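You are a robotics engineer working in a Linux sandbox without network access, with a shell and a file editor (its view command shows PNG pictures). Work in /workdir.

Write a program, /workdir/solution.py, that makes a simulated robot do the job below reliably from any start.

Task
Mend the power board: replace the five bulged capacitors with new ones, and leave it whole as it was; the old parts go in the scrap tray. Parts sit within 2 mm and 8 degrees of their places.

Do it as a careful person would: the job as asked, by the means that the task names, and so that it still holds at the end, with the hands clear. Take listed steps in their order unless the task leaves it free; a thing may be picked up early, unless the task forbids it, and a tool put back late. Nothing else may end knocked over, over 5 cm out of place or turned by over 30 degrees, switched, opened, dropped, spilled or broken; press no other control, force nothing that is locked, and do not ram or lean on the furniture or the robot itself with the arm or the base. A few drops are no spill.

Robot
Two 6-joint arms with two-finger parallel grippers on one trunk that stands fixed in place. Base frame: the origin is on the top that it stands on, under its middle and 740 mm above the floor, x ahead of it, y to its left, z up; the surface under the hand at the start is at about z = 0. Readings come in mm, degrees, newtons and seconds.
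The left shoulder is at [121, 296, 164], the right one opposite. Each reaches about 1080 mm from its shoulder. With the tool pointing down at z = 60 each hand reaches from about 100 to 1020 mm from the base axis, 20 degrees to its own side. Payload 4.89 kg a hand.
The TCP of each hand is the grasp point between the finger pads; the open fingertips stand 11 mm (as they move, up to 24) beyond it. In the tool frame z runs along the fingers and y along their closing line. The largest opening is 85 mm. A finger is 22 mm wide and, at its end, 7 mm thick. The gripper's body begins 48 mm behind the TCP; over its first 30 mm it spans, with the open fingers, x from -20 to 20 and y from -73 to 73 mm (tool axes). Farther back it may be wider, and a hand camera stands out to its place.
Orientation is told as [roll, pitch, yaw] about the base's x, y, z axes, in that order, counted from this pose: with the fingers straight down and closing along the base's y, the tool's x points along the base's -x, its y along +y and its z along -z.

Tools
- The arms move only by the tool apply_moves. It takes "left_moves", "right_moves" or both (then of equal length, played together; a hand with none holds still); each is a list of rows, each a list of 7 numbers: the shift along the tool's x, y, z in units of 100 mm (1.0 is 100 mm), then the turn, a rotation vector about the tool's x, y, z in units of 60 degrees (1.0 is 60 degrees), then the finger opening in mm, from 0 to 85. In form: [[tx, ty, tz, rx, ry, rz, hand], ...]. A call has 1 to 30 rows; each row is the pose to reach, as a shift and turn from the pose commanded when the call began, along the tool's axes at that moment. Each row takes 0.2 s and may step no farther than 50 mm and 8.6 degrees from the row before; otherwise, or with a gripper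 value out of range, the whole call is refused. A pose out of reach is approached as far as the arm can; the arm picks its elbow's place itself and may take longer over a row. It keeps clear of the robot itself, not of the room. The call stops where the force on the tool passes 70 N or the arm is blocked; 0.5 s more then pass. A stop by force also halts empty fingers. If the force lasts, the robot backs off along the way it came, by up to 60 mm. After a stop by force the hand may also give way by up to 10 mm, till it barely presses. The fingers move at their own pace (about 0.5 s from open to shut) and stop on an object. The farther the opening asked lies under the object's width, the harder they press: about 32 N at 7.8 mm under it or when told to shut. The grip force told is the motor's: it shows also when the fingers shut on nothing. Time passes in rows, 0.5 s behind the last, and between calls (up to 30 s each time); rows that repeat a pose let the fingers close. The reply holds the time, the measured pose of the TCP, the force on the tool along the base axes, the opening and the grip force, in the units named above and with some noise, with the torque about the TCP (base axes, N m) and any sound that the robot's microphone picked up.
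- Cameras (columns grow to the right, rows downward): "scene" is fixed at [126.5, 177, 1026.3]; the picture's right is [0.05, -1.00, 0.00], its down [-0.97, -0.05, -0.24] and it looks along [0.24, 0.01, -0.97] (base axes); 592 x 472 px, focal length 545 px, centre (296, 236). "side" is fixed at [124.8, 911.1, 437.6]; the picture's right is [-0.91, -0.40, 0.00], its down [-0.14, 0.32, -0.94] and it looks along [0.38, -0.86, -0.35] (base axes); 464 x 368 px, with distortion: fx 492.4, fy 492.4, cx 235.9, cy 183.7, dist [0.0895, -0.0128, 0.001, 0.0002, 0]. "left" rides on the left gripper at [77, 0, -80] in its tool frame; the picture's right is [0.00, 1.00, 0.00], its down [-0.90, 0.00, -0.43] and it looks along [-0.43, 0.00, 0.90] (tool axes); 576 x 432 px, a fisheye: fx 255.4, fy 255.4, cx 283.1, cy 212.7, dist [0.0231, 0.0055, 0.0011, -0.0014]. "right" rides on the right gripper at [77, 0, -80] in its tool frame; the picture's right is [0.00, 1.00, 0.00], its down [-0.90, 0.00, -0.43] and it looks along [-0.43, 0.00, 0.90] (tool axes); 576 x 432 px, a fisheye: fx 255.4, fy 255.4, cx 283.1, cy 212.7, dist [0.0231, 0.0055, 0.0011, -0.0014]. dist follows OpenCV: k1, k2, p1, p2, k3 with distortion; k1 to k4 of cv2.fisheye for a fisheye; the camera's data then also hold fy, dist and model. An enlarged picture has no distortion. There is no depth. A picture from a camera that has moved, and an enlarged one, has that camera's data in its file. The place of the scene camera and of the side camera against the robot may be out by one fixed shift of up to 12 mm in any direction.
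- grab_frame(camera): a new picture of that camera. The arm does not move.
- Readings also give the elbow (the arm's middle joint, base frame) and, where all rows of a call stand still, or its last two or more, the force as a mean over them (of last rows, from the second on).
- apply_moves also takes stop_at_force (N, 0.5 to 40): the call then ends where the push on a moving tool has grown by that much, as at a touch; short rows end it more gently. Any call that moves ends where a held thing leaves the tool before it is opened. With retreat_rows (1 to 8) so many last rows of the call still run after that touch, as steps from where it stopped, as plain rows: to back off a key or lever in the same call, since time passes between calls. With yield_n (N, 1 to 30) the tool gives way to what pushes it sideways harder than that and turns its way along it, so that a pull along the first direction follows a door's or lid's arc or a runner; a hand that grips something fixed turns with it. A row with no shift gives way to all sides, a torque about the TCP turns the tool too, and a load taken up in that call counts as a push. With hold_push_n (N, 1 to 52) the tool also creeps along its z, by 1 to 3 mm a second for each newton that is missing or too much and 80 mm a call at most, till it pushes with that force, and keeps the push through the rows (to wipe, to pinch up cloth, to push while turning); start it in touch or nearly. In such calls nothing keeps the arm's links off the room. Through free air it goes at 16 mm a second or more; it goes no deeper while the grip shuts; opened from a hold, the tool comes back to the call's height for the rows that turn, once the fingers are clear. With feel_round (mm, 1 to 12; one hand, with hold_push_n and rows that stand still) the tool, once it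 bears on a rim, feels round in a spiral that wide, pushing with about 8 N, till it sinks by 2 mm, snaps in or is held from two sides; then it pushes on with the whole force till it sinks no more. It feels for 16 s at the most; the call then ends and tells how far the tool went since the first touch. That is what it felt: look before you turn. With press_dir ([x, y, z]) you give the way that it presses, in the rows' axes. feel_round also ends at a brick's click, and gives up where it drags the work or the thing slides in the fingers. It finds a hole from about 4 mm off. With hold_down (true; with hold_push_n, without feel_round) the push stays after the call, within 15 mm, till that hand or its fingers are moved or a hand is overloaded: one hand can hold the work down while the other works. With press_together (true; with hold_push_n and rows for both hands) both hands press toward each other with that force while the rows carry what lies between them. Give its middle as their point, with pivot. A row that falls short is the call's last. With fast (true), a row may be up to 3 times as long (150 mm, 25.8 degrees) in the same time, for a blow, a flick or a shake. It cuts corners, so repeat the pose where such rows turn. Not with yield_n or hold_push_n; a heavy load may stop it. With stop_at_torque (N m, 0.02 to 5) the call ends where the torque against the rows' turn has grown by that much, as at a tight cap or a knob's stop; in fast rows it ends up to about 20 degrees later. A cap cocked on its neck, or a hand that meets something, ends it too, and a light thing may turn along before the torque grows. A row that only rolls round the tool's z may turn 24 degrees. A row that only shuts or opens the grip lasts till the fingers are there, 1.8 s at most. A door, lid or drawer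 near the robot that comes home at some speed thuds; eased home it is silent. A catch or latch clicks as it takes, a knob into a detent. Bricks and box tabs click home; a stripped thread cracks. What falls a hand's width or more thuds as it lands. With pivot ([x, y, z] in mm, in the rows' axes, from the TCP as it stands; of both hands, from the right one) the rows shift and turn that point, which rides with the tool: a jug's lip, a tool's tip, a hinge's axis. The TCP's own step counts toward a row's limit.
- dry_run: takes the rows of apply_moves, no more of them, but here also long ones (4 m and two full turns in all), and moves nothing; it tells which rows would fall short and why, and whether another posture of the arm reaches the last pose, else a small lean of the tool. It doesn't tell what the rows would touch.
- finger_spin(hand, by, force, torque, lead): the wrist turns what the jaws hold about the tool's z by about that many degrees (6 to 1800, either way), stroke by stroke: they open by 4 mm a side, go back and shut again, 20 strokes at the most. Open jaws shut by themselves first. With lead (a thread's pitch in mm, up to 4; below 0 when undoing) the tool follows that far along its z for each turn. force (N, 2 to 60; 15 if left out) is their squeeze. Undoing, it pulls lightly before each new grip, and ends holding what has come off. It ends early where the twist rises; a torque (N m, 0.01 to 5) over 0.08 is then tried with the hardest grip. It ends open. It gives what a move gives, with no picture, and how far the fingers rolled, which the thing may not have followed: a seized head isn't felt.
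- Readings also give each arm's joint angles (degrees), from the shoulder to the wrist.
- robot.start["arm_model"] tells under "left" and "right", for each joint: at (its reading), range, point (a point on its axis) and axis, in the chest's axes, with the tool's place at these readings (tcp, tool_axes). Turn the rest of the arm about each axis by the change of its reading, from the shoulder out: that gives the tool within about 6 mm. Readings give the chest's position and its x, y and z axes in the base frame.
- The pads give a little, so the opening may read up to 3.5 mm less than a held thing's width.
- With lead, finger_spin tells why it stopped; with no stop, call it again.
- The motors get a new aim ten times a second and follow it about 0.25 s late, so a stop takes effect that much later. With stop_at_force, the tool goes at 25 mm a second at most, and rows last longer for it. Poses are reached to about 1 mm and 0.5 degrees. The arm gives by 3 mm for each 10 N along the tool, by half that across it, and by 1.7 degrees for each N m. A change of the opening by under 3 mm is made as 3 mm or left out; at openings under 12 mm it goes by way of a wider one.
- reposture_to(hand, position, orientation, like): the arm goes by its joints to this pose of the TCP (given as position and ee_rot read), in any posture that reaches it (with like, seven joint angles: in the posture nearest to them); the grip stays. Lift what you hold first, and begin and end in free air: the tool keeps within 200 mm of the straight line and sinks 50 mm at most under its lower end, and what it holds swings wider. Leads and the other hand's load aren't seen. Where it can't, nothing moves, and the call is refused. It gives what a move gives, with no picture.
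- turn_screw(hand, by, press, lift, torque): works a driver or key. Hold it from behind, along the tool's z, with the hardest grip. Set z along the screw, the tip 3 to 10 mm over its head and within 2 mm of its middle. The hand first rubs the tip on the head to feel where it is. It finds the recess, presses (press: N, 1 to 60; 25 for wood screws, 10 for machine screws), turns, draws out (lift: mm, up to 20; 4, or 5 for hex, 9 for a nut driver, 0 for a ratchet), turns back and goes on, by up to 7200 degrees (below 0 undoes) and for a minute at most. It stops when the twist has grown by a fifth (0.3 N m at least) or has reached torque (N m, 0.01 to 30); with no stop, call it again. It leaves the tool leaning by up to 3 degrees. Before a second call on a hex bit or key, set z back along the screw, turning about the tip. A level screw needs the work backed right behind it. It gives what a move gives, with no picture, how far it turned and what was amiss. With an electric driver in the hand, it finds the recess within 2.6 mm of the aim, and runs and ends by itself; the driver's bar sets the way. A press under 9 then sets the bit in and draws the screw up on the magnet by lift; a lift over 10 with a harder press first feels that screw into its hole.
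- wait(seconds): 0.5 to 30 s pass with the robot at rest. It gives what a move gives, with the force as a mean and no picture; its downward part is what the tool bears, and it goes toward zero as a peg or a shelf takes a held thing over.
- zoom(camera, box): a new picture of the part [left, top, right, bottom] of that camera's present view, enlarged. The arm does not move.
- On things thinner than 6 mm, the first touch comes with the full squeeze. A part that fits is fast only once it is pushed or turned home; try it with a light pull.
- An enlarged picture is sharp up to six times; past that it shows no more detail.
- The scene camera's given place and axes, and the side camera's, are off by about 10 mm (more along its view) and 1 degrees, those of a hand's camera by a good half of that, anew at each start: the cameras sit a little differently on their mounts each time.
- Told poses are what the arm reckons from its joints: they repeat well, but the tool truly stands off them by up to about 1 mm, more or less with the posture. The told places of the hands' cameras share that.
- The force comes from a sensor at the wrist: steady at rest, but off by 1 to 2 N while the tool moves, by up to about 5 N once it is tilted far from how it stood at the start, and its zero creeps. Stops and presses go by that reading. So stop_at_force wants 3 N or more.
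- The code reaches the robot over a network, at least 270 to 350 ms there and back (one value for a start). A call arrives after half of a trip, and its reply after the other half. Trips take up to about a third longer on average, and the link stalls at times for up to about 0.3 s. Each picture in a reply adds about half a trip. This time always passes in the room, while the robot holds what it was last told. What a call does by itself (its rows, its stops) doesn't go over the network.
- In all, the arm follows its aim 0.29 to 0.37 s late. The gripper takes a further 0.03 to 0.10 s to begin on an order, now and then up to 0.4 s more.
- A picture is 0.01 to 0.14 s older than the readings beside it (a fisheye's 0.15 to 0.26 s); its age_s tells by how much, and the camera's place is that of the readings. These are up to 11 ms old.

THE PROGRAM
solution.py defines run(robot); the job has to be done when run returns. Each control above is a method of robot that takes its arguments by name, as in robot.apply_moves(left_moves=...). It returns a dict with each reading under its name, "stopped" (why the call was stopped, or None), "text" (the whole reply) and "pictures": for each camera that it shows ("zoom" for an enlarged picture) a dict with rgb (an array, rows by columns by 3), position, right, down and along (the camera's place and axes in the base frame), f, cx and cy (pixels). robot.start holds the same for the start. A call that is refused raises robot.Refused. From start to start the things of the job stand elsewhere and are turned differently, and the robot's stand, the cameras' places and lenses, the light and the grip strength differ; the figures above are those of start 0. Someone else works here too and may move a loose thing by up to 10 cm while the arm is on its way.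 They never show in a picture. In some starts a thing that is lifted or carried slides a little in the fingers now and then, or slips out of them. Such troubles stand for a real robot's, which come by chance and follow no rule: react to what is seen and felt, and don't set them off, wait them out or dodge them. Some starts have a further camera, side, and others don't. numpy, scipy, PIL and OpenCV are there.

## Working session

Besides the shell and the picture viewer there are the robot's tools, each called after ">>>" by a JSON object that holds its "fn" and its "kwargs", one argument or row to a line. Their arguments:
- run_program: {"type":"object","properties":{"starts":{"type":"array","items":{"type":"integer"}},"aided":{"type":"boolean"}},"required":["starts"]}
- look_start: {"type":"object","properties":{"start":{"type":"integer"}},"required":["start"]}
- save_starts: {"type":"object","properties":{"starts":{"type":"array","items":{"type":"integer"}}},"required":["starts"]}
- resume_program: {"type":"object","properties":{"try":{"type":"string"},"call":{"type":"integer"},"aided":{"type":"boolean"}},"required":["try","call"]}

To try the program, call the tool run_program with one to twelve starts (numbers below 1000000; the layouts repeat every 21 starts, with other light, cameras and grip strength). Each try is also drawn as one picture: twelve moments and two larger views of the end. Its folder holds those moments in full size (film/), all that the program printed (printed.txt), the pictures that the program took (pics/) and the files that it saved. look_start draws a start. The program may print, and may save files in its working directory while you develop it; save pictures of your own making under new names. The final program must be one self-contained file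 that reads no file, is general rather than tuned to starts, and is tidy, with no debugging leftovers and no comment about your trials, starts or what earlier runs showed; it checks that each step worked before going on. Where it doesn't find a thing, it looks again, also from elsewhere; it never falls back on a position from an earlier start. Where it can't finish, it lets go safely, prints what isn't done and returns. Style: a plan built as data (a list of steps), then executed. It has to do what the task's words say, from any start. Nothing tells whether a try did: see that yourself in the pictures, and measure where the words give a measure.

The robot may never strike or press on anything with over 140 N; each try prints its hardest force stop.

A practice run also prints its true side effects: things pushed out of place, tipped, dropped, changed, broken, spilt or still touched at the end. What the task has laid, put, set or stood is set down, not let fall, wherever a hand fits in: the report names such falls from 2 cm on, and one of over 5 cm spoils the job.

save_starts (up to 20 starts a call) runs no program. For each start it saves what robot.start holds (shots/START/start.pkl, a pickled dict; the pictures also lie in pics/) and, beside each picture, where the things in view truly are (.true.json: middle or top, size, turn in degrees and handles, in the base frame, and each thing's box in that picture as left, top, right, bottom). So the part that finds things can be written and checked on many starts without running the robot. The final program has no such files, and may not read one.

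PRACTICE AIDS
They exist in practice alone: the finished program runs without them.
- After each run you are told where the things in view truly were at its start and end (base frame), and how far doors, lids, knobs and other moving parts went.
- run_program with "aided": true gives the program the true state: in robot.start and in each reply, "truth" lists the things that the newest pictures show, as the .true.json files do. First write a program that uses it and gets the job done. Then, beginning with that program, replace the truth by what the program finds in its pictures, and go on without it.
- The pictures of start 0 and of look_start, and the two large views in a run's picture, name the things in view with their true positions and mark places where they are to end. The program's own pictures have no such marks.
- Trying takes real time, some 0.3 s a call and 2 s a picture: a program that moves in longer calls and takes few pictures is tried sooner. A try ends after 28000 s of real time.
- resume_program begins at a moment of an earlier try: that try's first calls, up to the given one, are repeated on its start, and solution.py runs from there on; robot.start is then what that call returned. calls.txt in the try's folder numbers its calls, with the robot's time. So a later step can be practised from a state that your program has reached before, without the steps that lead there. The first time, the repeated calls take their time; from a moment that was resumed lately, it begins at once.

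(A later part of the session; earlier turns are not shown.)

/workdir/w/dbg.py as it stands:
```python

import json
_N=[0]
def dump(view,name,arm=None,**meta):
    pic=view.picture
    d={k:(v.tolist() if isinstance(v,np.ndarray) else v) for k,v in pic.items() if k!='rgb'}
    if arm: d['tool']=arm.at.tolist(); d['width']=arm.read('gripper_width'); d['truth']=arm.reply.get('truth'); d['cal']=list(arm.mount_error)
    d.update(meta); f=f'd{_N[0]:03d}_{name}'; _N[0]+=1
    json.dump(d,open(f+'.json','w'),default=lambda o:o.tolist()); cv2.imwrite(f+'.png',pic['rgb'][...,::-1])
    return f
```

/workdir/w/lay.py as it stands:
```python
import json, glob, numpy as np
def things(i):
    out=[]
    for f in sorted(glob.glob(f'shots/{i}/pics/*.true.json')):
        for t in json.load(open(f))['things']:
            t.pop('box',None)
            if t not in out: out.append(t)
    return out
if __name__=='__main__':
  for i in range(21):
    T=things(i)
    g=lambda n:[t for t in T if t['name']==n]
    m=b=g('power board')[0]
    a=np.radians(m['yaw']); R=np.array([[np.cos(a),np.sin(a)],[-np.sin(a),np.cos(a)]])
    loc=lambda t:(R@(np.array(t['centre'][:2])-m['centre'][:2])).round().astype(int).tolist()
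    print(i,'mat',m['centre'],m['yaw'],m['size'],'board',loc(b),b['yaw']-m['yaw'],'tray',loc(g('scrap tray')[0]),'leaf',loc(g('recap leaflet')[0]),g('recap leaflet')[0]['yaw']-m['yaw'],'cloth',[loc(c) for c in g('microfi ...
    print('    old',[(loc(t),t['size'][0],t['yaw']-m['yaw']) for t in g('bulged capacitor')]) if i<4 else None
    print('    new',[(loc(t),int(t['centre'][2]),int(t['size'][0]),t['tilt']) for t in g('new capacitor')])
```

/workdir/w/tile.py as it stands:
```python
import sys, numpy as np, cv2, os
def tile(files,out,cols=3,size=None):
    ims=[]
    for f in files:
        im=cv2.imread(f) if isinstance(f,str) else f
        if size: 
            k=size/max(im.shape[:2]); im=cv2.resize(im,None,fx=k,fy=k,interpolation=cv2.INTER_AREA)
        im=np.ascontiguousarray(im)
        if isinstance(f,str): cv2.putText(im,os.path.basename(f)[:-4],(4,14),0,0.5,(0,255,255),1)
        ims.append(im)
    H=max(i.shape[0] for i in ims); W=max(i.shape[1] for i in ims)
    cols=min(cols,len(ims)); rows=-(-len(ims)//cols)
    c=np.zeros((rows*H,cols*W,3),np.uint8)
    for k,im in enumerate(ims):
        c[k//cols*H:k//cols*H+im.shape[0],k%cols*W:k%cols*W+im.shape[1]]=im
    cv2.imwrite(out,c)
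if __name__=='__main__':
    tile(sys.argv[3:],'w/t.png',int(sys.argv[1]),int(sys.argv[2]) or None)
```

>>> {"fn": "run_program", "kwargs": {
  "starts": [1,2,3,4,5,8,10,12,13,14,15,16],
  "aided": true
}}

```text
start 1: the program ran to its end; ended at 59 s after 34 calls; force stops 0; side effects: none; picture: runs/009_start1/film.png
truly, at the start (base frame, mm): new capacitor middle [514.0, 155.0, 15.0], turned 55.0 degrees; new capacitor middle [482.0, 290.0, 19.0], turned -89.0 degrees; new capacitor middle [419.0, 190.0, 18.0], turned 180.0 degrees; new capacitor middle [259.0, 207.0, 15.0], turned 92.0 degrees; new capacitor middle [347.0, 247.0, 24.0], turned 0.0 degrees; bulged capacitor middle [382.0, 8.0, 35.0], turned -90.0 degrees; bulged capacitor middle [322.0, 8.0, 35.0], turned -90.0 degrees; bulged capacitor middle [390.0, -52.0, 30.0], turned -90.0 degrees; bulged capacitor middle [342.0, -52.0, 30.0], turned -90.0 degrees; bulged capacitor middle [312.0, -98.0, 30.0], turned -90.0 degrees; scrap top [350.0, -236.0, 8.0], turned -90.0 degrees; recap leaflet middle [634.0, 2.0, 133.0], turned -92.0 degrees; microfibre cloth middle [335.0, 462.0, 15.0], its own corners [[419.0, 430.0, 9.0], [357.0, 485.0, 1.0], [215.0, 510.0, 1.0], [357.0, 359.0, 1.0]], 26% lying open; power board middle [350.0, -14.0, 37.0], turned -90.0 degrees; recap kit mat middle [350.0, -14.0, 6.0], turned -90.0 degrees; scrap tray middle [350.0, -236.0, 17.0], turned -90.0 degrees
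truly, at the end (base frame, mm): new capacitor middle [514.0, 155.0, 15.0], turned 55.0 degrees; new capacitor middle [482.0, 290.0, 19.0], turned -89.0 degrees; new capacitor middle [419.0, 190.0, 18.0], turned 180.0 degrees; new capacitor middle [259.0, 207.0, 15.0], turned 92.0 degrees; new capacitor middle [347.0, 247.0, 24.0], turned 0.0 degrees; bulged capacitor middle [382.0, 8.0, 35.0], turned -90.0 degrees; bulged capacitor middle [322.0, 8.0, 35.0], turned -90.0 degrees; bulged capacitor middle [390.0, -52.0, 30.0], turned -90.0 degrees; bulged capacitor middle [342.0, -52.0, 30.0], turned -90.0 degrees; bulged capacitor middle [312.0, -98.0, 30.0], turned -90.0 degrees; scrap top [350.0, -236.0, 8.0], turned -90.0 degrees; power board middle [350.0, -14.0, 37.0], turned -90.0 degrees; recap kit mat middle [350.0, -14.0, 6.0], turned -90.0 degrees; microfibre cloth middle [335.0, 462.0, 15.0], its own corners [[419.0, 430.0, 9.0], [357.0, 485.0, 1.0], [215.0, 510.0, 1.0], [357.0, 359.0, 1.0]], 26% lying open; recap leaflet middle [634.0, 2.0, 133.0], turned -92.0 degrees; scrap tray middle [350.0, -236.0, 17.0], turned -90.0 degrees

start 2: the program ran to its end; ended at 59 s after 34 calls; force stops 0; side effects: none; picture: runs/009_start2/film.png
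truly, at the start (base frame, mm): new capacitor middle [491.0, -14.0, 19.0], turned 39.0 degrees; new capacitor middle [265.0, 90.0, 19.0], turned 103.0 degrees; new capacitor middle [473.0, 224.0, 15.0], turned -81.0 degrees; new capacitor middle [321.0, 243.0, 15.0], turned -141.0 degrees; new capacitor middle [362.0, 253.0, 15.0], turned 91.0 degrees; bulged capacitor middle [382.0, -42.0, 35.0], turned -90.0 degrees; bulged capacitor middle [322.0, -42.0, 35.0], turned -90.0 degrees; bulged capacitor middle [390.0, -102.0, 30.0], turned -90.0 degrees; bulged capacitor middle [342.0, -102.0, 30.0], turned -90.0 degrees; bulged capacitor middle [312.0, -148.0, 30.0], turned -90.0 degrees; scrap top [350.0, -286.0, 8.0], turned -90.0 degrees; recap leaflet middle [611.0, -159.0, 133.0], turned -89.0 degrees; microfibre cloth middle [335.0, 412.0, 15.0], its own corners [[419.0, 380.0, 9.0], [357.0, 435.0, 1.0], [215.0, 460.0, 1.0], [357.0, 309.0, 1.0]], 26% lying open; power board middle [350.0, -64.0, 37.0], turned -90.0 degrees; scrap tray middle [350.0, -286.0, 17.0], turned -90.0 degrees
truly, at the end (base frame, mm): new capacitor middle [491.0, -14.0, 19.0], turned 39.0 degrees; new capacitor middle [265.0, 90.0, 19.0], turned 103.0 degrees; new capacitor middle [473.0, 224.0, 15.0], turned -81.0 degrees; new capacitor middle [321.0, 243.0, 15.0], turned -141.0 degrees; new capacitor middle [362.0, 253.0, 15.0], turned 91.0 degrees; bulged capacitor middle [382.0, -42.0, 35.0], turned -90.0 degrees; bulged capacitor middle [322.0, -42.0, 35.0], turned -90.0 degrees; bulged capacitor middle [390.0, -102.0, 30.0], turned -90.0 degrees; bulged capacitor middle [342.0, -102.0, 30.0], turned -90.0 degrees; bulged capacitor middle [312.0, -148.0, 30.0], turned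 -90.0 degrees; scrap top [350.0, -286.0, 8.0], turned -90.0 degrees; microfibre cloth middle [335.0, 412.0, 15.0], its own corners [[419.0, 380.0, 9.0], [357.0, 435.0, 1.0], [215.0, 460.0, 1.0], [357.0, 309.0, 1.0]], 26% lying open; power board middle [350.0, -64.0, 37.0], turned -90.0 degrees; recap kit mat middle [350.0, -64.0, 6.0], turned -90.0 degrees

start 3: the program ran to its end; ended at 60 s after 34 calls; force stops 0; side effects: none; picture: runs/009_start3/film.png
truly, at the start (base frame, mm): new capacitor middle [513.0, -23.0, 15.0], turned 0.0 degrees; new capacitor middle [288.0, 202.0, 22.0], turned -7.0 degrees; new capacitor middle [259.0, 121.0, 15.0], turned 142.0 degrees; new capacitor middle [238.0, 243.0, 15.0], turned 101.0 degrees; new capacitor middle [295.0, 282.0, 15.0], turned -4.0 degrees; bulged capacitor middle [382.0, 8.0, 35.0], turned -90.0 degrees; bulged capacitor middle [322.0, 8.0, 35.0], turned -90.0 degrees; bulged capacitor middle [390.0, -52.0, 30.0], turned -90.0 degrees; bulged capacitor middle [342.0, -52.0, 30.0], turned -90.0 degrees; bulged capacitor middle [312.0, -98.0, 30.0], turned -90.0 degrees; scrap top [350.0, -236.0, 8.0], turned -90.0 degrees; recap leaflet middle [625.0, -28.0, 133.0], turned -89.0 degrees; scrap tray middle [350.0, -236.0, 17.0], turned -90.0 degrees; microfibre cloth middle [335.0, 462.0, 15.0], its own corners [[419.0, 430.0, 9.0], [357.0, 485.0, 1.0], [215.0, 510.0, 1.0], [357.0, 359.0, 1.0]], 26% lying open; power board middle [350.0, -14.0, 37.0], turned -90.0 degrees
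truly, at the end (base frame, mm): new capacitor middle [513.0, -23.0, 15.0], turned 0.0 degrees; new capacitor middle [288.0, 202.0, 22.0], turned -7.0 degrees; new capacitor middle [259.0, 121.0, 15.0], turned 142.0 degrees; new capacitor middle [238.0, 243.0, 15.0], turned 101.0 degrees; new capacitor middle [295.0, 282.0, 15.0], turned -4.0 degrees; bulged capacitor middle [382.0, 8.0, 35.0], turned -90.0 degrees; bulged capacitor middle [322.0, 8.0, 35.0], turned -90.0 degrees; bulged capacitor middle [390.0, -52.0, 30.0], turned -90.0 degrees; bulged capacitor middle [342.0, -52.0, 30.0], turned -90.0 degrees; bulged capacitor middle [312.0, -98.0, 30.0], turned -90.0 degrees; scrap top [350.0, -236.0, 8.0], turned -90.0 degrees; power board middle [350.0, -14.0, 37.0], turned -90.0 degrees; recap kit mat middle [350.0, -14.0, 6.0], turned -90.0 degrees; microfibre cloth middle [335.0, 462.0, 15.0], its own corners [[419.0, 430.0, 9.0], [357.0, 485.0, 1.0], [215.0, 510.0, 1.0], [357.0, 359.0, 1.0]], 26% lying open

start 4: the program ran to its end; ended at 58 s after 34 calls; force stops 0; side effects: none; picture: runs/009_start4/film.png
truly, at the start (base frame, mm): new capacitor middle [399.0, 15.0, 19.0], turned -175.0 degrees; new capacitor middle [151.0, 240.0, 23.0], turned 171.0 degrees; new capacitor middle [341.0, 298.0, 15.0], turned 122.0 degrees; new capacitor middle [299.0, 382.0, 15.0], turned 125.0 degrees; new capacitor middle [279.0, 442.0, 11.0], turned -35.0 degrees; bulged capacitor middle [332.0, 108.0, 35.0], turned -90.0 degrees; bulged capacitor middle [272.0, 108.0, 35.0], turned -90.0 degrees; bulged capacitor middle [340.0, 48.0, 30.0], turned -90.0 degrees; bulged capacitor middle [292.0, 48.0, 30.0], turned -90.0 degrees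; bulged capacitor middle [262.0, 2.0, 30.0], turned -90.0 degrees; scrap top [300.0, -136.0, 8.0], turned -90.0 degrees; recap leaflet middle [563.0, 54.0, 133.0], turned -91.0 degrees; microfibre cloth middle [285.0, 562.0, 15.0], its own corners [[369.0, 530.0, 9.0], [307.0, 585.0, 1.0], [165.0, 610.0, 1.0], [307.0, 459.0, 1.0]], 26% lying open; power board middle [300.0, 86.0, 37.0], turned -90.0 degrees; recap kit mat middle [300.0, 86.0, 6.0], turned -90.0 degrees; scrap tray middle [300.0, -136.0, 17.0], turned -90.0 degrees
truly, at the end (base frame, mm): new capacitor middle [399.0, 15.0, 19.0], turned -175.0 degrees; new capacitor middle [151.0, 240.0, 23.0], turned 171.0 degrees; new capacitor middle [341.0, 298.0, 15.0], turned 122.0 degrees; new capacitor middle [299.0, 382.0, 15.0], turned 125.0 degrees; new capacitor middle [279.0, 442.0, 11.0], turned -35.0 degrees; bulged capacitor middle [332.0, 108.0, 35.0], turned -90.0 degrees; bulged capacitor middle [272.0, 108.0, 35.0], turned -90.0 degrees; bulged capacitor middle [340.0, 48.0, 30.0], turned -90.0 degrees; bulged capacitor middle [292.0, 48.0, 30.0], turned -90.0 degrees; bulged capacitor middle [262.0, 2.0, 30.0], turned -90.0 degrees; scrap top [300.0, -136.0, 8.0], turned -90.0 degrees; power board middle [300.0, 86.0, 37.0], turned -90.0 degrees; recap kit mat middle [300.0, 86.0, 6.0], turned -90.0 degrees; microfibre cloth middle [285.0, 562.0, 15.0], its own corners [[369.0, 530.0, 9.0], [307.0, 585.0, 1.0], [165.0, 610.0, 1.0], [307.0, 459.0, 1.0]], 26% lying open; recap leaflet middle [563.0, 54.0, 133.0], turned -91.0 degrees

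start 5: the program ran to its end; ended at 64 s after 34 calls; force stops 0; side effects: none; picture: runs/009_start5/film.png
truly, at the start (base frame, mm): new capacitor middle [462.0, 247.0, 19.0], turned 74.0 degrees; new capacitor middle [251.0, 223.0, 19.0], turned -21.0 degrees; new capacitor middle [509.0, 308.0, 11.0], turned 112.0 degrees; new capacitor middle [235.0, 431.0, 11.0], turned -22.0 degrees; new capacitor middle [264.0, 344.0, 20.0], turned 170.0 degrees; bulged capacitor middle [382.0, 108.0, 35.0], turned -90.0 degrees; bulged capacitor middle [322.0, 108.0, 35.0], turned -90.0 degrees; bulged capacitor middle [390.0, 48.0, 30.0], turned -90.0 degrees; bulged capacitor middle [342.0, 48.0, 30.0], turned -90.0 degrees; bulged capacitor middle [312.0, 2.0, 30.0], turned -90.0 degrees; scrap top [350.0, -136.0, 8.0], turned -90.0 degrees; power board middle [350.0, 86.0, 37.0], turned -90.0 degrees; microfibre cloth middle [335.0, 562.0, 15.0], its own corners [[419.0, 530.0, 9.0], [357.0, 585.0, 1.0], [215.0, 610.0, 1.0], [357.0, 459.0, 1.0]], 26% lying open; recap leaflet middle [627.0, 45.0, 133.0], turned -92.0 degrees; recap kit mat middle [350.0, 86.0, 6.0], turned -90.0 degrees; scrap tray middle [350.0, -136.0, 17.0], turned -90.0 degrees
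truly, at the end (base frame, mm): new capacitor middle [462.0, 247.0, 19.0], turned 74.0 degrees; new capacitor middle [251.0, 223.0, 19.0], turned -21.0 degrees; new capacitor middle [509.0, 308.0, 11.0], turned 112.0 degrees; new capacitor middle [235.0, 431.0, 11.0], turned -22.0 degrees; new capacitor middle [264.0, 344.0, 20.0], turned 170.0 degrees; bulged capacitor middle [382.0, 108.0, 35.0], turned -90.0 degrees; bulged capacitor middle [322.0, 108.0, 35.0], turned -90.0 degrees; bulged capacitor middle [390.0, 48.0, 30.0], turned -90.0 degrees; bulged capacitor middle [342.0, 48.0, 30.0], turned -90.0 degrees; bulged capacitor middle [312.0, 2.0, 30.0], turned -90.0 degrees; scrap top [350.0, -136.0, 8.0], turned -90.0 degrees; microfibre cloth middle [335.0, 562.0, 15.0], its own corners [[419.0, 530.0, 9.0], [357.0, 585.0, 1.0], [215.0, 610.0, 1.0], [357.0, 459.0, 1.0]], 26% lying open; power board middle [350.0, 86.0, 37.0], turned -90.0 degrees; recap kit mat middle [350.0, 86.0, 6.0], turned -90.0 degrees

start 8: the program ran to its end; ended at 61 s after 34 calls; force stops 0; side effects: none; picture: runs/009_start8/film.png
truly, at the start (base frame, mm): new capacitor middle [427.0, 236.0, 19.0], turned -23.0 degrees; new capacitor middle [398.0, 411.0, 23.0], turned 106.0 degrees; new capacitor middle [135.0, 265.0, 11.0], turned 118.0 degrees; new capacitor middle [232.0, 454.0, 11.0], turned -68.0 degrees; new capacitor middle [186.0, 298.0, 15.0], turned 32.0 degrees; bulged capacitor middle [332.0, 108.0, 35.0], turned -90.0 degrees; bulged capacitor middle [272.0, 108.0, 35.0], turned -90.0 degrees; bulged capacitor middle [340.0, 48.0, 30.0], turned -90.0 degrees; bulged capacitor middle [292.0, 48.0, 30.0], turned -90.0 degrees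; bulged capacitor middle [262.0, 2.0, 30.0], turned -90.0 degrees; scrap top [300.0, -136.0, 8.0], turned -90.0 degrees; microfibre cloth middle [285.0, 562.0, 15.0], its own corners [[369.0, 530.0, 9.0], [307.0, 585.0, 1.0], [165.0, 610.0, 1.0], [307.0, 459.0, 1.0]], 26% lying open; recap leaflet middle [573.0, 71.0, 133.0], turned -90.0 degrees; power board middle [300.0, 86.0, 37.0], turned -90.0 degrees; recap kit mat middle [300.0, 86.0, 6.0], turned -90.0 degrees; scrap tray middle [300.0, -136.0, 17.0], turned -90.0 degrees
truly, at the end (base frame, mm): new capacitor middle [427.0, 236.0, 19.0], turned -23.0 degrees; new capacitor middle [398.0, 411.0, 23.0], turned 106.0 degrees; new capacitor middle [135.0, 265.0, 11.0], turned 118.0 degrees; new capacitor middle [232.0, 454.0, 11.0], turned -68.0 degrees; new capacitor middle [186.0, 298.0, 15.0], turned 32.0 degrees; bulged capacitor middle [332.0, 108.0, 35.0], turned -90.0 degrees; bulged capacitor middle [272.0, 108.0, 35.0], turned -90.0 degrees; bulged capacitor middle [340.0, 48.0, 30.0], turned -90.0 degrees; bulged capacitor middle [292.0, 48.0, 30.0], turned -90.0 degrees; bulged capacitor middle [262.0, 2.0, 30.0], turned -90.0 degrees; scrap top [300.0, -136.0, 8.0], turned -90.0 degrees; power board middle [300.0, 86.0, 37.0], turned -90.0 degrees; recap kit mat middle [300.0, 86.0, 6.0], turned -90.0 degrees; microfibre cloth middle [285.0, 562.0, 15.0], its own corners [[369.0, 530.0, 9.0], [307.0, 585.0, 1.0], [165.0, 610.0, 1.0], [307.0, 459.0, 1.0]], 26% lying open; recap leaflet middle [573.0, 71.0, 133.0], turned -90.0 degrees; scrap tray middle [300.0, -136.0, 17.0], turned -90.0 degrees

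start 10: the program ran to its end; ended at 57 s after 34 calls; force stops 0; side effects: none; picture: runs/009_start10/film.png
truly, at the start (base frame, mm): new capacitor middle [509.0, 220.0, 15.0], turned -51.0 degrees; new capacitor middle [511.0, 280.0, 15.0], turned -113.0 degrees; new capacitor middle [226.0, 292.0, 15.0], turned 75.0 degrees; new capacitor middle [325.0, 200.0, 15.0], turned -170.0 degrees; new capacitor middle [316.0, 259.0, 20.0], turned -15.0 degrees; bulged capacitor middle [382.0, 8.0, 35.0], turned -90.0 degrees; bulged capacitor middle [322.0, 8.0, 35.0], turned -90.0 degrees; bulged capacitor middle [390.0, -52.0, 30.0], turned -90.0 degrees; bulged capacitor middle [342.0, -52.0, 30.0], turned -90.0 degrees; bulged capacitor middle [312.0, -98.0, 30.0], turned -90.0 degrees; scrap top [350.0, -236.0, 8.0], turned -90.0 degrees; recap leaflet middle [639.0, 10.0, 133.0], turned -90.0 degrees; scrap tray middle [350.0, -236.0, 17.0], turned -90.0 degrees; power board middle [350.0, -14.0, 37.0], turned -90.0 degrees; recap kit mat middle [350.0, -14.0, 6.0], turned -90.0 degrees; microfibre cloth middle [335.0, 462.0, 15.0], its own corners [[419.0, 430.0, 9.0], [357.0, 485.0, 1.0], [215.0, 510.0, 1.0], [357.0, 359.0, 1.0]], 26% lying open
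truly, at the end (base frame, mm): new capacitor middle [509.0, 220.0, 15.0], turned -51.0 degrees; new capacitor middle [511.0, 280.0, 15.0], turned -113.0 degrees; new capacitor middle [226.0, 292.0, 15.0], turned 75.0 degrees; new capacitor middle [325.0, 200.0, 15.0], turned -170.0 degrees; new capacitor middle [316.0, 259.0, 20.0], turned -15.0 degrees; bulged capacitor middle [382.0, 8.0, 35.0], turned -90.0 degrees; bulged capacitor middle [322.0, 8.0, 35.0], turned -90.0 degrees; bulged capacitor middle [390.0, -52.0, 30.0], turned -90.0 degrees; bulged capacitor middle [342.0, -52.0, 30.0], turned -90.0 degrees; bulged capacitor middle [312.0, -98.0, 30.0], turned -90.0 degrees; power board middle [350.0, -14.0, 37.0], turned -90.0 degrees; recap kit mat middle [350.0, -14.0, 6.0], turned -90.0 degrees; microfibre cloth middle [335.0, 462.0, 15.0], its own corners [[419.0, 430.0, 9.0], [357.0, 485.0, 1.0], [215.0, 510.0, 1.0], [357.0, 359.0, 1.0]], 26% lying open; recap leaflet middle [639.0, 10.0, 133.0], turned -90.0 degrees; scrap tray middle [350.0, -236.0, 17.0], turned -90.0 degrees

start 12: the program ran to its end; ended at 57 s after 34 calls; force stops 0; side effects: none; picture: runs/009_start12/film.png
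truly, at the start (base frame, mm): new capacitor middle [510.0, -109.0, 15.0], turned 19.0 degrees; new capacitor middle [293.0, 102.0, 25.0], turned -111.0 degrees; new capacitor middle [404.0, 244.0, 15.0], turned 92.0 degrees; new capacitor middle [240.0, 295.0, 11.0], turned -111.0 degrees; new capacitor middle [227.0, 252.0, 15.0], turned 36.0 degrees; bulged capacitor middle [382.0, -42.0, 35.0], turned -90.0 degrees; bulged capacitor middle [322.0, -42.0, 35.0], turned -90.0 degrees; bulged capacitor middle [390.0, -102.0, 30.0], turned -90.0 degrees; bulged capacitor middle [342.0, -102.0, 30.0], turned -90.0 degrees; bulged capacitor middle [312.0, -148.0, 30.0], turned -90.0 degrees; scrap top [350.0, -286.0, 8.0], turned -90.0 degrees; recap leaflet middle [625.0, -64.0, 133.0], turned -90.0 degrees; microfibre cloth middle [335.0, 412.0, 15.0], its own corners [[419.0, 380.0, 9.0], [357.0, 435.0, 1.0], [215.0, 460.0, 1.0], [357.0, 309.0, 1.0]], 26% lying open; power board middle [350.0, -64.0, 37.0], turned -90.0 degrees; scrap tray middle [350.0, -286.0, 17.0], turned -90.0 degrees; recap kit mat middle [350.0, -64.0, 6.0], turned -90.0 degrees
truly, at the end (base frame, mm): new capacitor middle [510.0, -109.0, 15.0], turned 19.0 degrees; new capacitor middle [293.0, 102.0, 25.0], turned -111.0 degrees; new capacitor middle [404.0, 244.0, 15.0], turned 92.0 degrees; new capacitor middle [240.0, 295.0, 11.0], turned -111.0 degrees; new capacitor middle [227.0, 252.0, 15.0], turned 36.0 degrees; bulged capacitor middle [382.0, -42.0, 35.0], turned -90.0 degrees; bulged capacitor middle [322.0, -42.0, 35.0], turned -90.0 degrees; bulged capacitor middle [390.0, -102.0, 30.0], turned -90.0 degrees; bulged capacitor middle [342.0, -102.0, 30.0], turned -90.0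 degrees; bulged capacitor middle [312.0, -148.0, 30.0], turned -90.0 degrees; scrap top [350.0, -286.0, 8.0], turned -90.0 degrees; power board middle [350.0, -64.0, 37.0], turned -90.0 degrees; recap kit mat middle [350.0, -64.0, 6.0], turned -90.0 degrees; microfibre cloth middle [335.0, 412.0, 15.0], its own corners [[419.0, 380.0, 9.0], [357.0, 435.0, 1.0], [215.0, 460.0, 1.0], [357.0, 309.0, 1.0]], 26% lying open

start 13: the program ran to its end; ended at 55 s after 34 calls; force stops 0; side effects: none; picture: runs/009_start13/film.png
truly, at the start (base frame, mm): new capacitor middle [355.0, 211.0, 28.0], turned 0.0 degrees; new capacitor middle [191.0, 278.0, 19.0], turned -61.0 degrees; new capacitor middle [359.0, 393.0, 11.0], turned -177.0 degrees; new capacitor middle [206.0, 381.0, 11.0], turned -6.0 degrees; new capacitor middle [301.0, 311.0, 20.0], turned 90.0 degrees; bulged capacitor middle [332.0, 58.0, 35.0], turned -90.0 degrees; bulged capacitor middle [272.0, 58.0, 35.0], turned -90.0 degrees; bulged capacitor middle [340.0, -2.0, 30.0], turned -90.0 degrees; bulged capacitor middle [292.0, -2.0, 30.0], turned -90.0 degrees; bulged capacitor middle [262.0, -48.0, 30.0], turned -90.0 degrees; scrap top [300.0, -186.0, 8.0], turned -90.0 degrees; recap leaflet middle [562.0, 106.0, 133.0], turned -91.0 degrees; power board middle [300.0, 36.0, 37.0], turned -90.0 degrees; microfibre cloth middle [285.0, 512.0, 15.0], its own corners [[369.0, 480.0, 9.0], [307.0, 535.0, 1.0], [165.0, 560.0, 1.0], [307.0, 409.0, 1.0]], 26% lying open; recap kit mat middle [300.0, 36.0, 6.0], turned -90.0 degrees; scrap tray middle [300.0, -186.0, 17.0], turned -90.0 degrees
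truly, at the end (base frame, mm): new capacitor middle [355.0, 211.0, 28.0], turned 0.0 degrees; new capacitor middle [191.0, 278.0, 19.0], turned -61.0 degrees; new capacitor middle [359.0, 393.0, 11.0], turned -177.0 degrees; new capacitor middle [206.0, 381.0, 11.0], turned -6.0 degrees; new capacitor middle [301.0, 311.0, 20.0], turned 90.0 degrees; bulged capacitor middle [332.0, 58.0, 35.0], turned -90.0 degrees; bulged capacitor middle [272.0, 58.0, 35.0], turned -90.0 degrees; bulged capacitor middle [340.0, -2.0, 30.0], turned -90.0 degrees; bulged capacitor middle [292.0, -2.0, 30.0], turned -90.0 degrees; bulged capacitor middle [262.0, -48.0, 30.0], turned -90.0 degrees; scrap top [300.0, -186.0, 8.0], turned -90.0 degrees; recap leaflet middle [562.0, 106.0, 133.0], turned -91.0 degrees; power board middle [300.0, 36.0, 37.0], turned -90.0 degrees; recap kit mat middle [300.0, 36.0, 6.0], turned -90.0 degrees; microfibre cloth middle [285.0, 512.0, 15.0], its own corners [[369.0, 480.0, 9.0], [307.0, 535.0, 1.0], [165.0, 560.0, 1.0], [307.0, 409.0, 1.0]], 26% lying open

start 14: the program ran to its end; ended at 56 s after 34 calls; force stops 0; side effects: none; picture: runs/009_start14/film.png
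truly, at the start (base frame, mm): new capacitor middle [374.0, 193.0, 19.0], turned -63.0 degrees; new capacitor middle [314.0, 330.0, 15.0], turned 179.0 degrees; new capacitor middle [516.0, 252.0, 11.0], turned -86.0 degrees; new capacitor middle [284.0, 328.0, 11.0], turned -179.0 degrees; new capacitor middle [246.0, 214.0, 15.0], turned 91.0 degrees; bulged capacitor middle [382.0, 8.0, 35.0], turned -90.0 degrees; bulged capacitor middle [322.0, 8.0, 35.0], turned -90.0 degrees; bulged capacitor middle [390.0, -52.0, 30.0], turned -90.0 degrees; bulged capacitor middle [342.0, -52.0, 30.0], turned -90.0 degrees; bulged capacitor middle [312.0, -98.0, 30.0], turned -90.0 degrees; scrap top [350.0, -236.0, 8.0], turned -90.0 degrees; recap leaflet middle [634.0, -19.0, 133.0], turned -90.0 degrees; power board middle [350.0, -14.0, 37.0], turned -90.0 degrees; recap kit mat middle [350.0, -14.0, 6.0], turned -90.0 degrees; microfibre cloth middle [335.0, 462.0, 15.0], its own corners [[419.0, 430.0, 9.0], [357.0, 485.0, 1.0], [215.0, 510.0, 1.0], [357.0, 359.0, 1.0]], 26% lying open; scrap tray middle [350.0, -236.0, 17.0], turned -90.0 degrees
truly, at the end (base frame, mm): new capacitor middle [374.0, 193.0, 19.0], turned -63.0 degrees; new capacitor middle [314.0, 330.0, 15.0], turned 179.0 degrees; new capacitor middle [516.0, 252.0, 11.0], turned -86.0 degrees; new capacitor middle [284.0, 328.0, 11.0], turned -179.0 degrees; new capacitor middle [246.0, 214.0, 15.0], turned 91.0 degrees; bulged capacitor middle [382.0, 8.0, 35.0], turned -90.0 degrees; bulged capacitor middle [322.0, 8.0, 35.0], turned -90.0 degrees; bulged capacitor middle [390.0, -52.0, 30.0], turned -90.0 degrees; bulged capacitor middle [342.0, -52.0, 30.0], turned -90.0 degrees;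 bulged capacitor middle [312.0, -98.0, 30.0], turned -90.0 degrees; scrap top [350.0, -236.0, 8.0], turned -90.0 degrees; power board middle [350.0, -14.0, 37.0], turned -90.0 degrees; recap kit mat middle [350.0, -14.0, 6.0], turned -90.0 degrees; recap leaflet middle [634.0, -19.0, 133.0], turned -90.0 degrees; microfibre cloth middle [335.0, 462.0, 15.0], its own corners [[419.0, 430.0, 9.0], [357.0, 485.0, 1.0], [215.0, 510.0, 1.0], [357.0, 359.0, 1.0]], 26% lying open; scrap tray middle [350.0, -236.0, 17.0], turned -90.0 degrees

start 15: the program ran to its end; ended at 57 s after 34 calls; force stops 0; side effects: none; picture: runs/009_start15/film.png
truly, at the start (base frame, mm): new capacitor middle [462.0, 146.0, 22.0], turned -5.0 degrees; new capacitor middle [355.0, 388.0, 19.0], turned -175.0 degrees; new capacitor middle [421.0, 357.0, 15.0], turned 70.0 degrees; new capacitor middle [190.0, 433.0, 11.0], turned -7.0 degrees; new capacitor middle [285.0, 320.0, 22.0], turned 180.0 degrees; bulged capacitor middle [332.0, 108.0, 35.0], turned -90.0 degrees; bulged capacitor middle [272.0, 108.0, 35.0], turned -90.0 degrees; bulged capacitor middle [340.0, 48.0, 30.0], turned -90.0 degrees; bulged capacitor middle [292.0, 48.0, 30.0], turned -90.0 degrees; bulged capacitor middle [262.0, 2.0, 30.0], turned -90.0 degrees; scrap top [300.0, -136.0, 8.0], turned -90.0 degrees; recap leaflet middle [576.0, 97.0, 133.0], turned -89.0 degrees; power board middle [300.0, 86.0, 37.0], turned -90.0 degrees; microfibre cloth middle [285.0, 562.0, 15.0], its own corners [[369.0, 530.0, 9.0], [307.0, 585.0, 1.0], [165.0, 610.0, 1.0], [306.0, 459.0, 1.0]], 26% lying open; recap kit mat middle [300.0, 86.0, 6.0], turned -90.0 degrees; scrap tray middle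 [300.0, -136.0, 17.0], turned -90.0 degrees
truly, at the end (base frame, mm): new capacitor middle [462.0, 146.0, 22.0], turned -5.0 degrees; new capacitor middle [355.0, 388.0, 19.0], turned -175.0 degrees; new capacitor middle [421.0, 357.0, 15.0], turned 70.0 degrees; new capacitor middle [190.0, 433.0, 11.0], turned -7.0 degrees; new capacitor middle [285.0, 320.0, 22.0], turned 180.0 degrees; bulged capacitor middle [332.0, 108.0, 35.0], turned -90.0 degrees; bulged capacitor middle [272.0, 108.0, 35.0], turned -90.0 degrees; bulged capacitor middle [340.0, 48.0, 30.0], turned -90.0 degrees; bulged capacitor middle [292.0, 48.0, 30.0], turned -90.0 degrees; bulged capacitor middle [262.0, 2.0, 30.0], turned -90.0 degrees; scrap top [300.0, -136.0, 8.0], turned -90.0 degrees; power board middle [300.0, 86.0, 37.0], turned -90.0 degrees; recap kit mat middle [300.0, 86.0, 6.0], turned -90.0 degrees; microfibre cloth middle [285.0, 562.0, 15.0], its own corners [[369.0, 530.0, 9.0], [307.0, 585.0, 1.0], [165.0, 610.0, 1.0], [306.0, 459.0, 1.0]], 26% lying open; recap leaflet middle [576.0, 97.0, 133.0], turned -89.0 degrees

start 16: the program ran to its end; ended at 60 s after 34 calls; force stops 0; side effects: none; picture: runs/009_start16/film.png
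truly, at the start (base frame, mm): new capacitor middle [415.0, 119.0, 26.0], turned -177.0 degrees; new capacitor middle [426.0, 192.0, 19.0], turned 173.0 degrees; new capacitor middle [247.0, 108.0, 15.0], turned -95.0 degrees; new capacitor middle [257.0, 138.0, 18.0], turned -122.0 degrees; new capacitor middle [296.0, 105.0, 15.0], turned 15.0 degrees; bulged capacitor middle [382.0, -92.0, 35.0], turned -90.0 degrees; bulged capacitor middle [322.0, -92.0, 35.0], turned -90.0 degrees; bulged capacitor middle [390.0, -152.0, 30.0], turned -90.0 degrees; bulged capacitor middle [342.0, -152.0, 30.0], turned -90.0 degrees; bulged capacitor middle [312.0, -198.0, 30.0], turned -90.0 degrees; scrap top [350.0, -336.0, 8.0], turned -90.0 degrees; recap leaflet middle [620.0, -19.0, 133.0], turned -89.0 degrees; power board middle [350.0, -114.0, 37.0], turned -90.0 degrees; recap kit mat middle [350.0, -114.0, 6.0], turned -90.0 degrees; scrap tray middle [350.0, -336.0, 17.0], turned -90.0 degrees
truly, at the end (base frame, mm): new capacitor middle [415.0, 119.0, 26.0], turned -177.0 degrees; new capacitor middle [426.0, 192.0, 19.0], turned 173.0 degrees; new capacitor middle [247.0, 108.0, 15.0], turned -95.0 degrees; new capacitor middle [257.0, 138.0, 18.0], turned -122.0 degrees; new capacitor middle [296.0, 105.0, 15.0], turned 15.0 degrees; bulged capacitor middle [382.0, -92.0, 35.0], turned -90.0 degrees; bulged capacitor middle [322.0, -92.0, 35.0], turned -90.0 degrees; bulged capacitor middle [390.0, -152.0, 30.0], turned -90.0 degrees; bulged capacitor middle [342.0, -152.0, 30.0], turned -90.0 degrees; bulged capacitor middle [312.0, -198.0, 30.0], turned -90.0 degrees; scrap top [350.0, -336.0, 8.0], turned -90.0 degrees; power board middle [350.0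, -114.0, 37.0], turned -90.0 degrees; recap kit mat middle [350.0, -114.0, 6.0], turned -90.0 degrees; microfibre cloth middle [335.0, 362.0, 15.0], its own corners [[419.0, 330.0, 9.0], [357.0, 385.0, 1.0], [215.0, 410.0, 1.0], [356.0, 259.0, 1.0]], 26% lying open; recap leaflet middle [620.0, -19.0, 133.0], turned -89.0 degrees; scrap tray middle [350.0, -336.0, 17.0], turned -90.0 degrees
```

```bash
cd /workdir
cat runs/009_start*/printed.txt | head; python3 w/tile.py 10 195 $(for i in 1 2 3 4 5 8; do ls runs/009_start$i/d*cap.png; done); cp w/t.png w/t1.png;  python3 w/tile.py 10 195 $(for i in 10 12 13 14 15 16; do ls runs/009_start$i/d*cap.png; done)
```

```text
(no output)
```

View /workdir/w/t1.png

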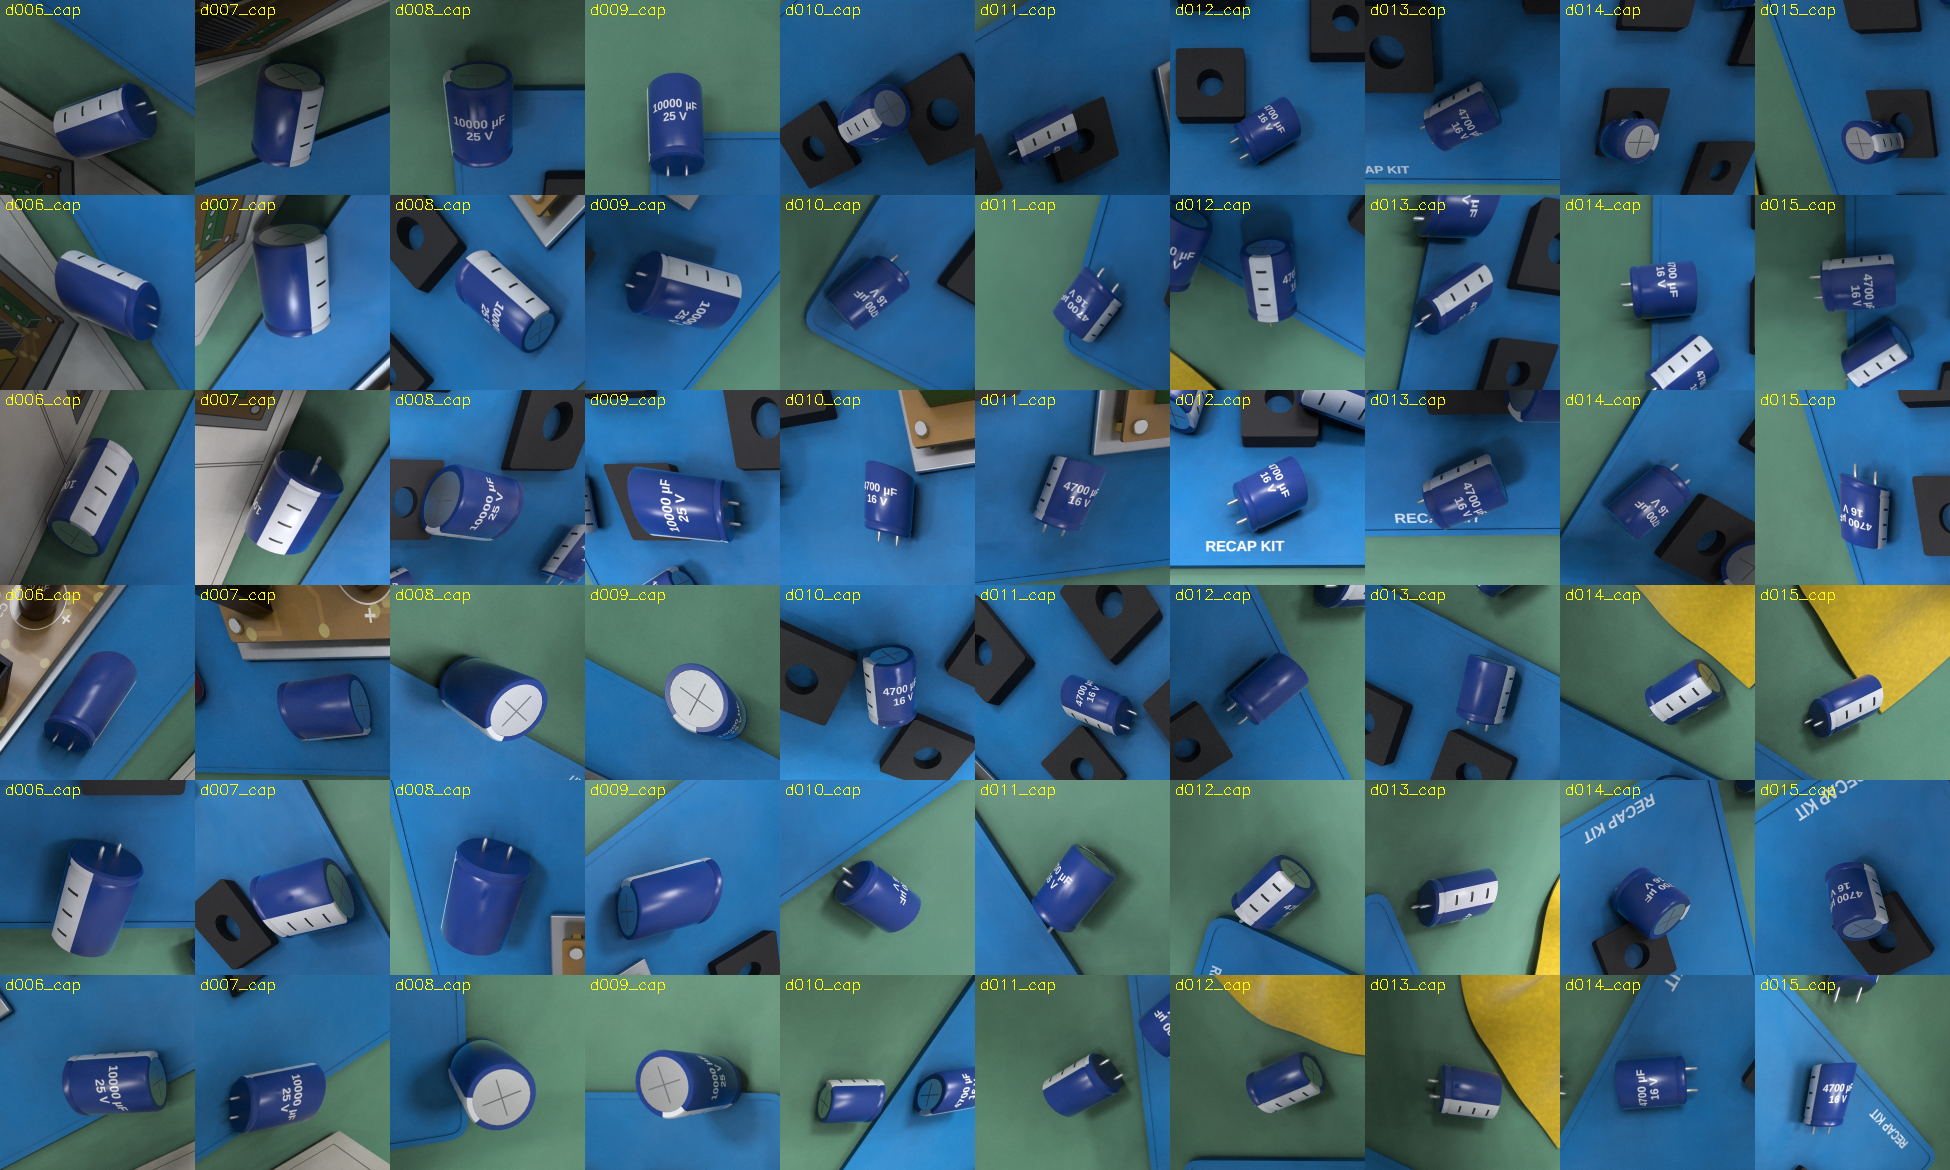

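View /workdir/w/t.png

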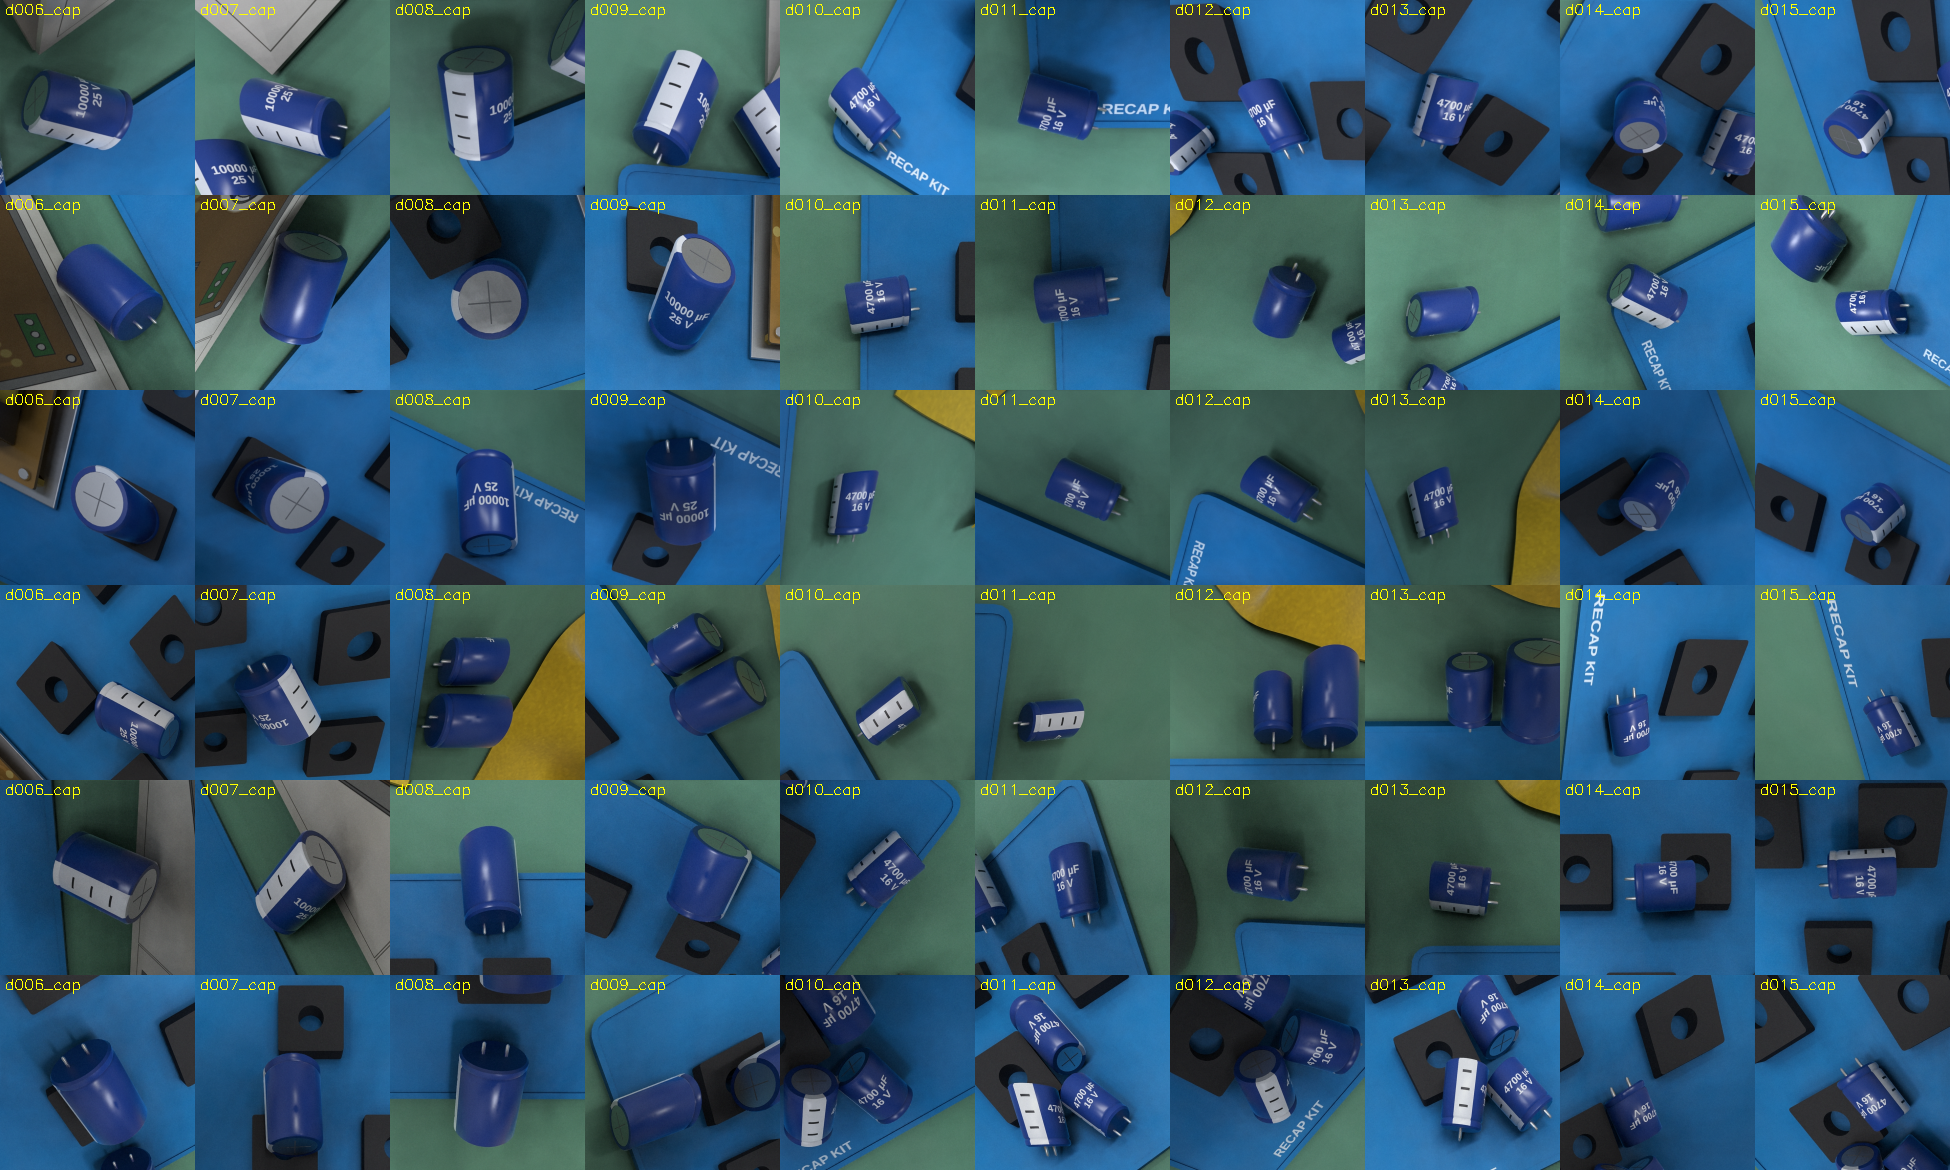

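```bash
cd /workdir; cat > w/col.py <<'E'
import cv2,glob,numpy as np
from tile import tile
ims=[]
for i in [1,2,3,4,5,8,10,12,13,14,15,16]:
    H=0
    for f in glob.glob(f'runs/009_start{i}/d*cap.png')+glob.glob(f'runs/009_start{i}/d*board.png'):
        im=cv2.GaussianBlur(cv2.imread(f)[...,::-1].astype(np.float32),(0,0),1.0); s=im.sum(-1)+1
        r,b=im[...,0]/s,im[...,2]/s
        H=H+np.histogram2d(b.ravel(),r.ravel(),320,[[0,.8],[0,.8]])[0]
    im=cv2.applyColorMap(np.clip(np.log1p(H)*26,0,255).astype(np.uint8),cv2.COLORMAP_INFERNO)
    im[::40]=90; im[:,::40]=90; ims.append(im[::-1])
tile(ims,'w/t1.png',6)
E
python3 w/col.py;  python3 w/tile.py 6 325 $(for i in 1 3 8 15; do ls runs/009_start$i/d*{over,fish}.png; done)
```

```text
(no output)
```

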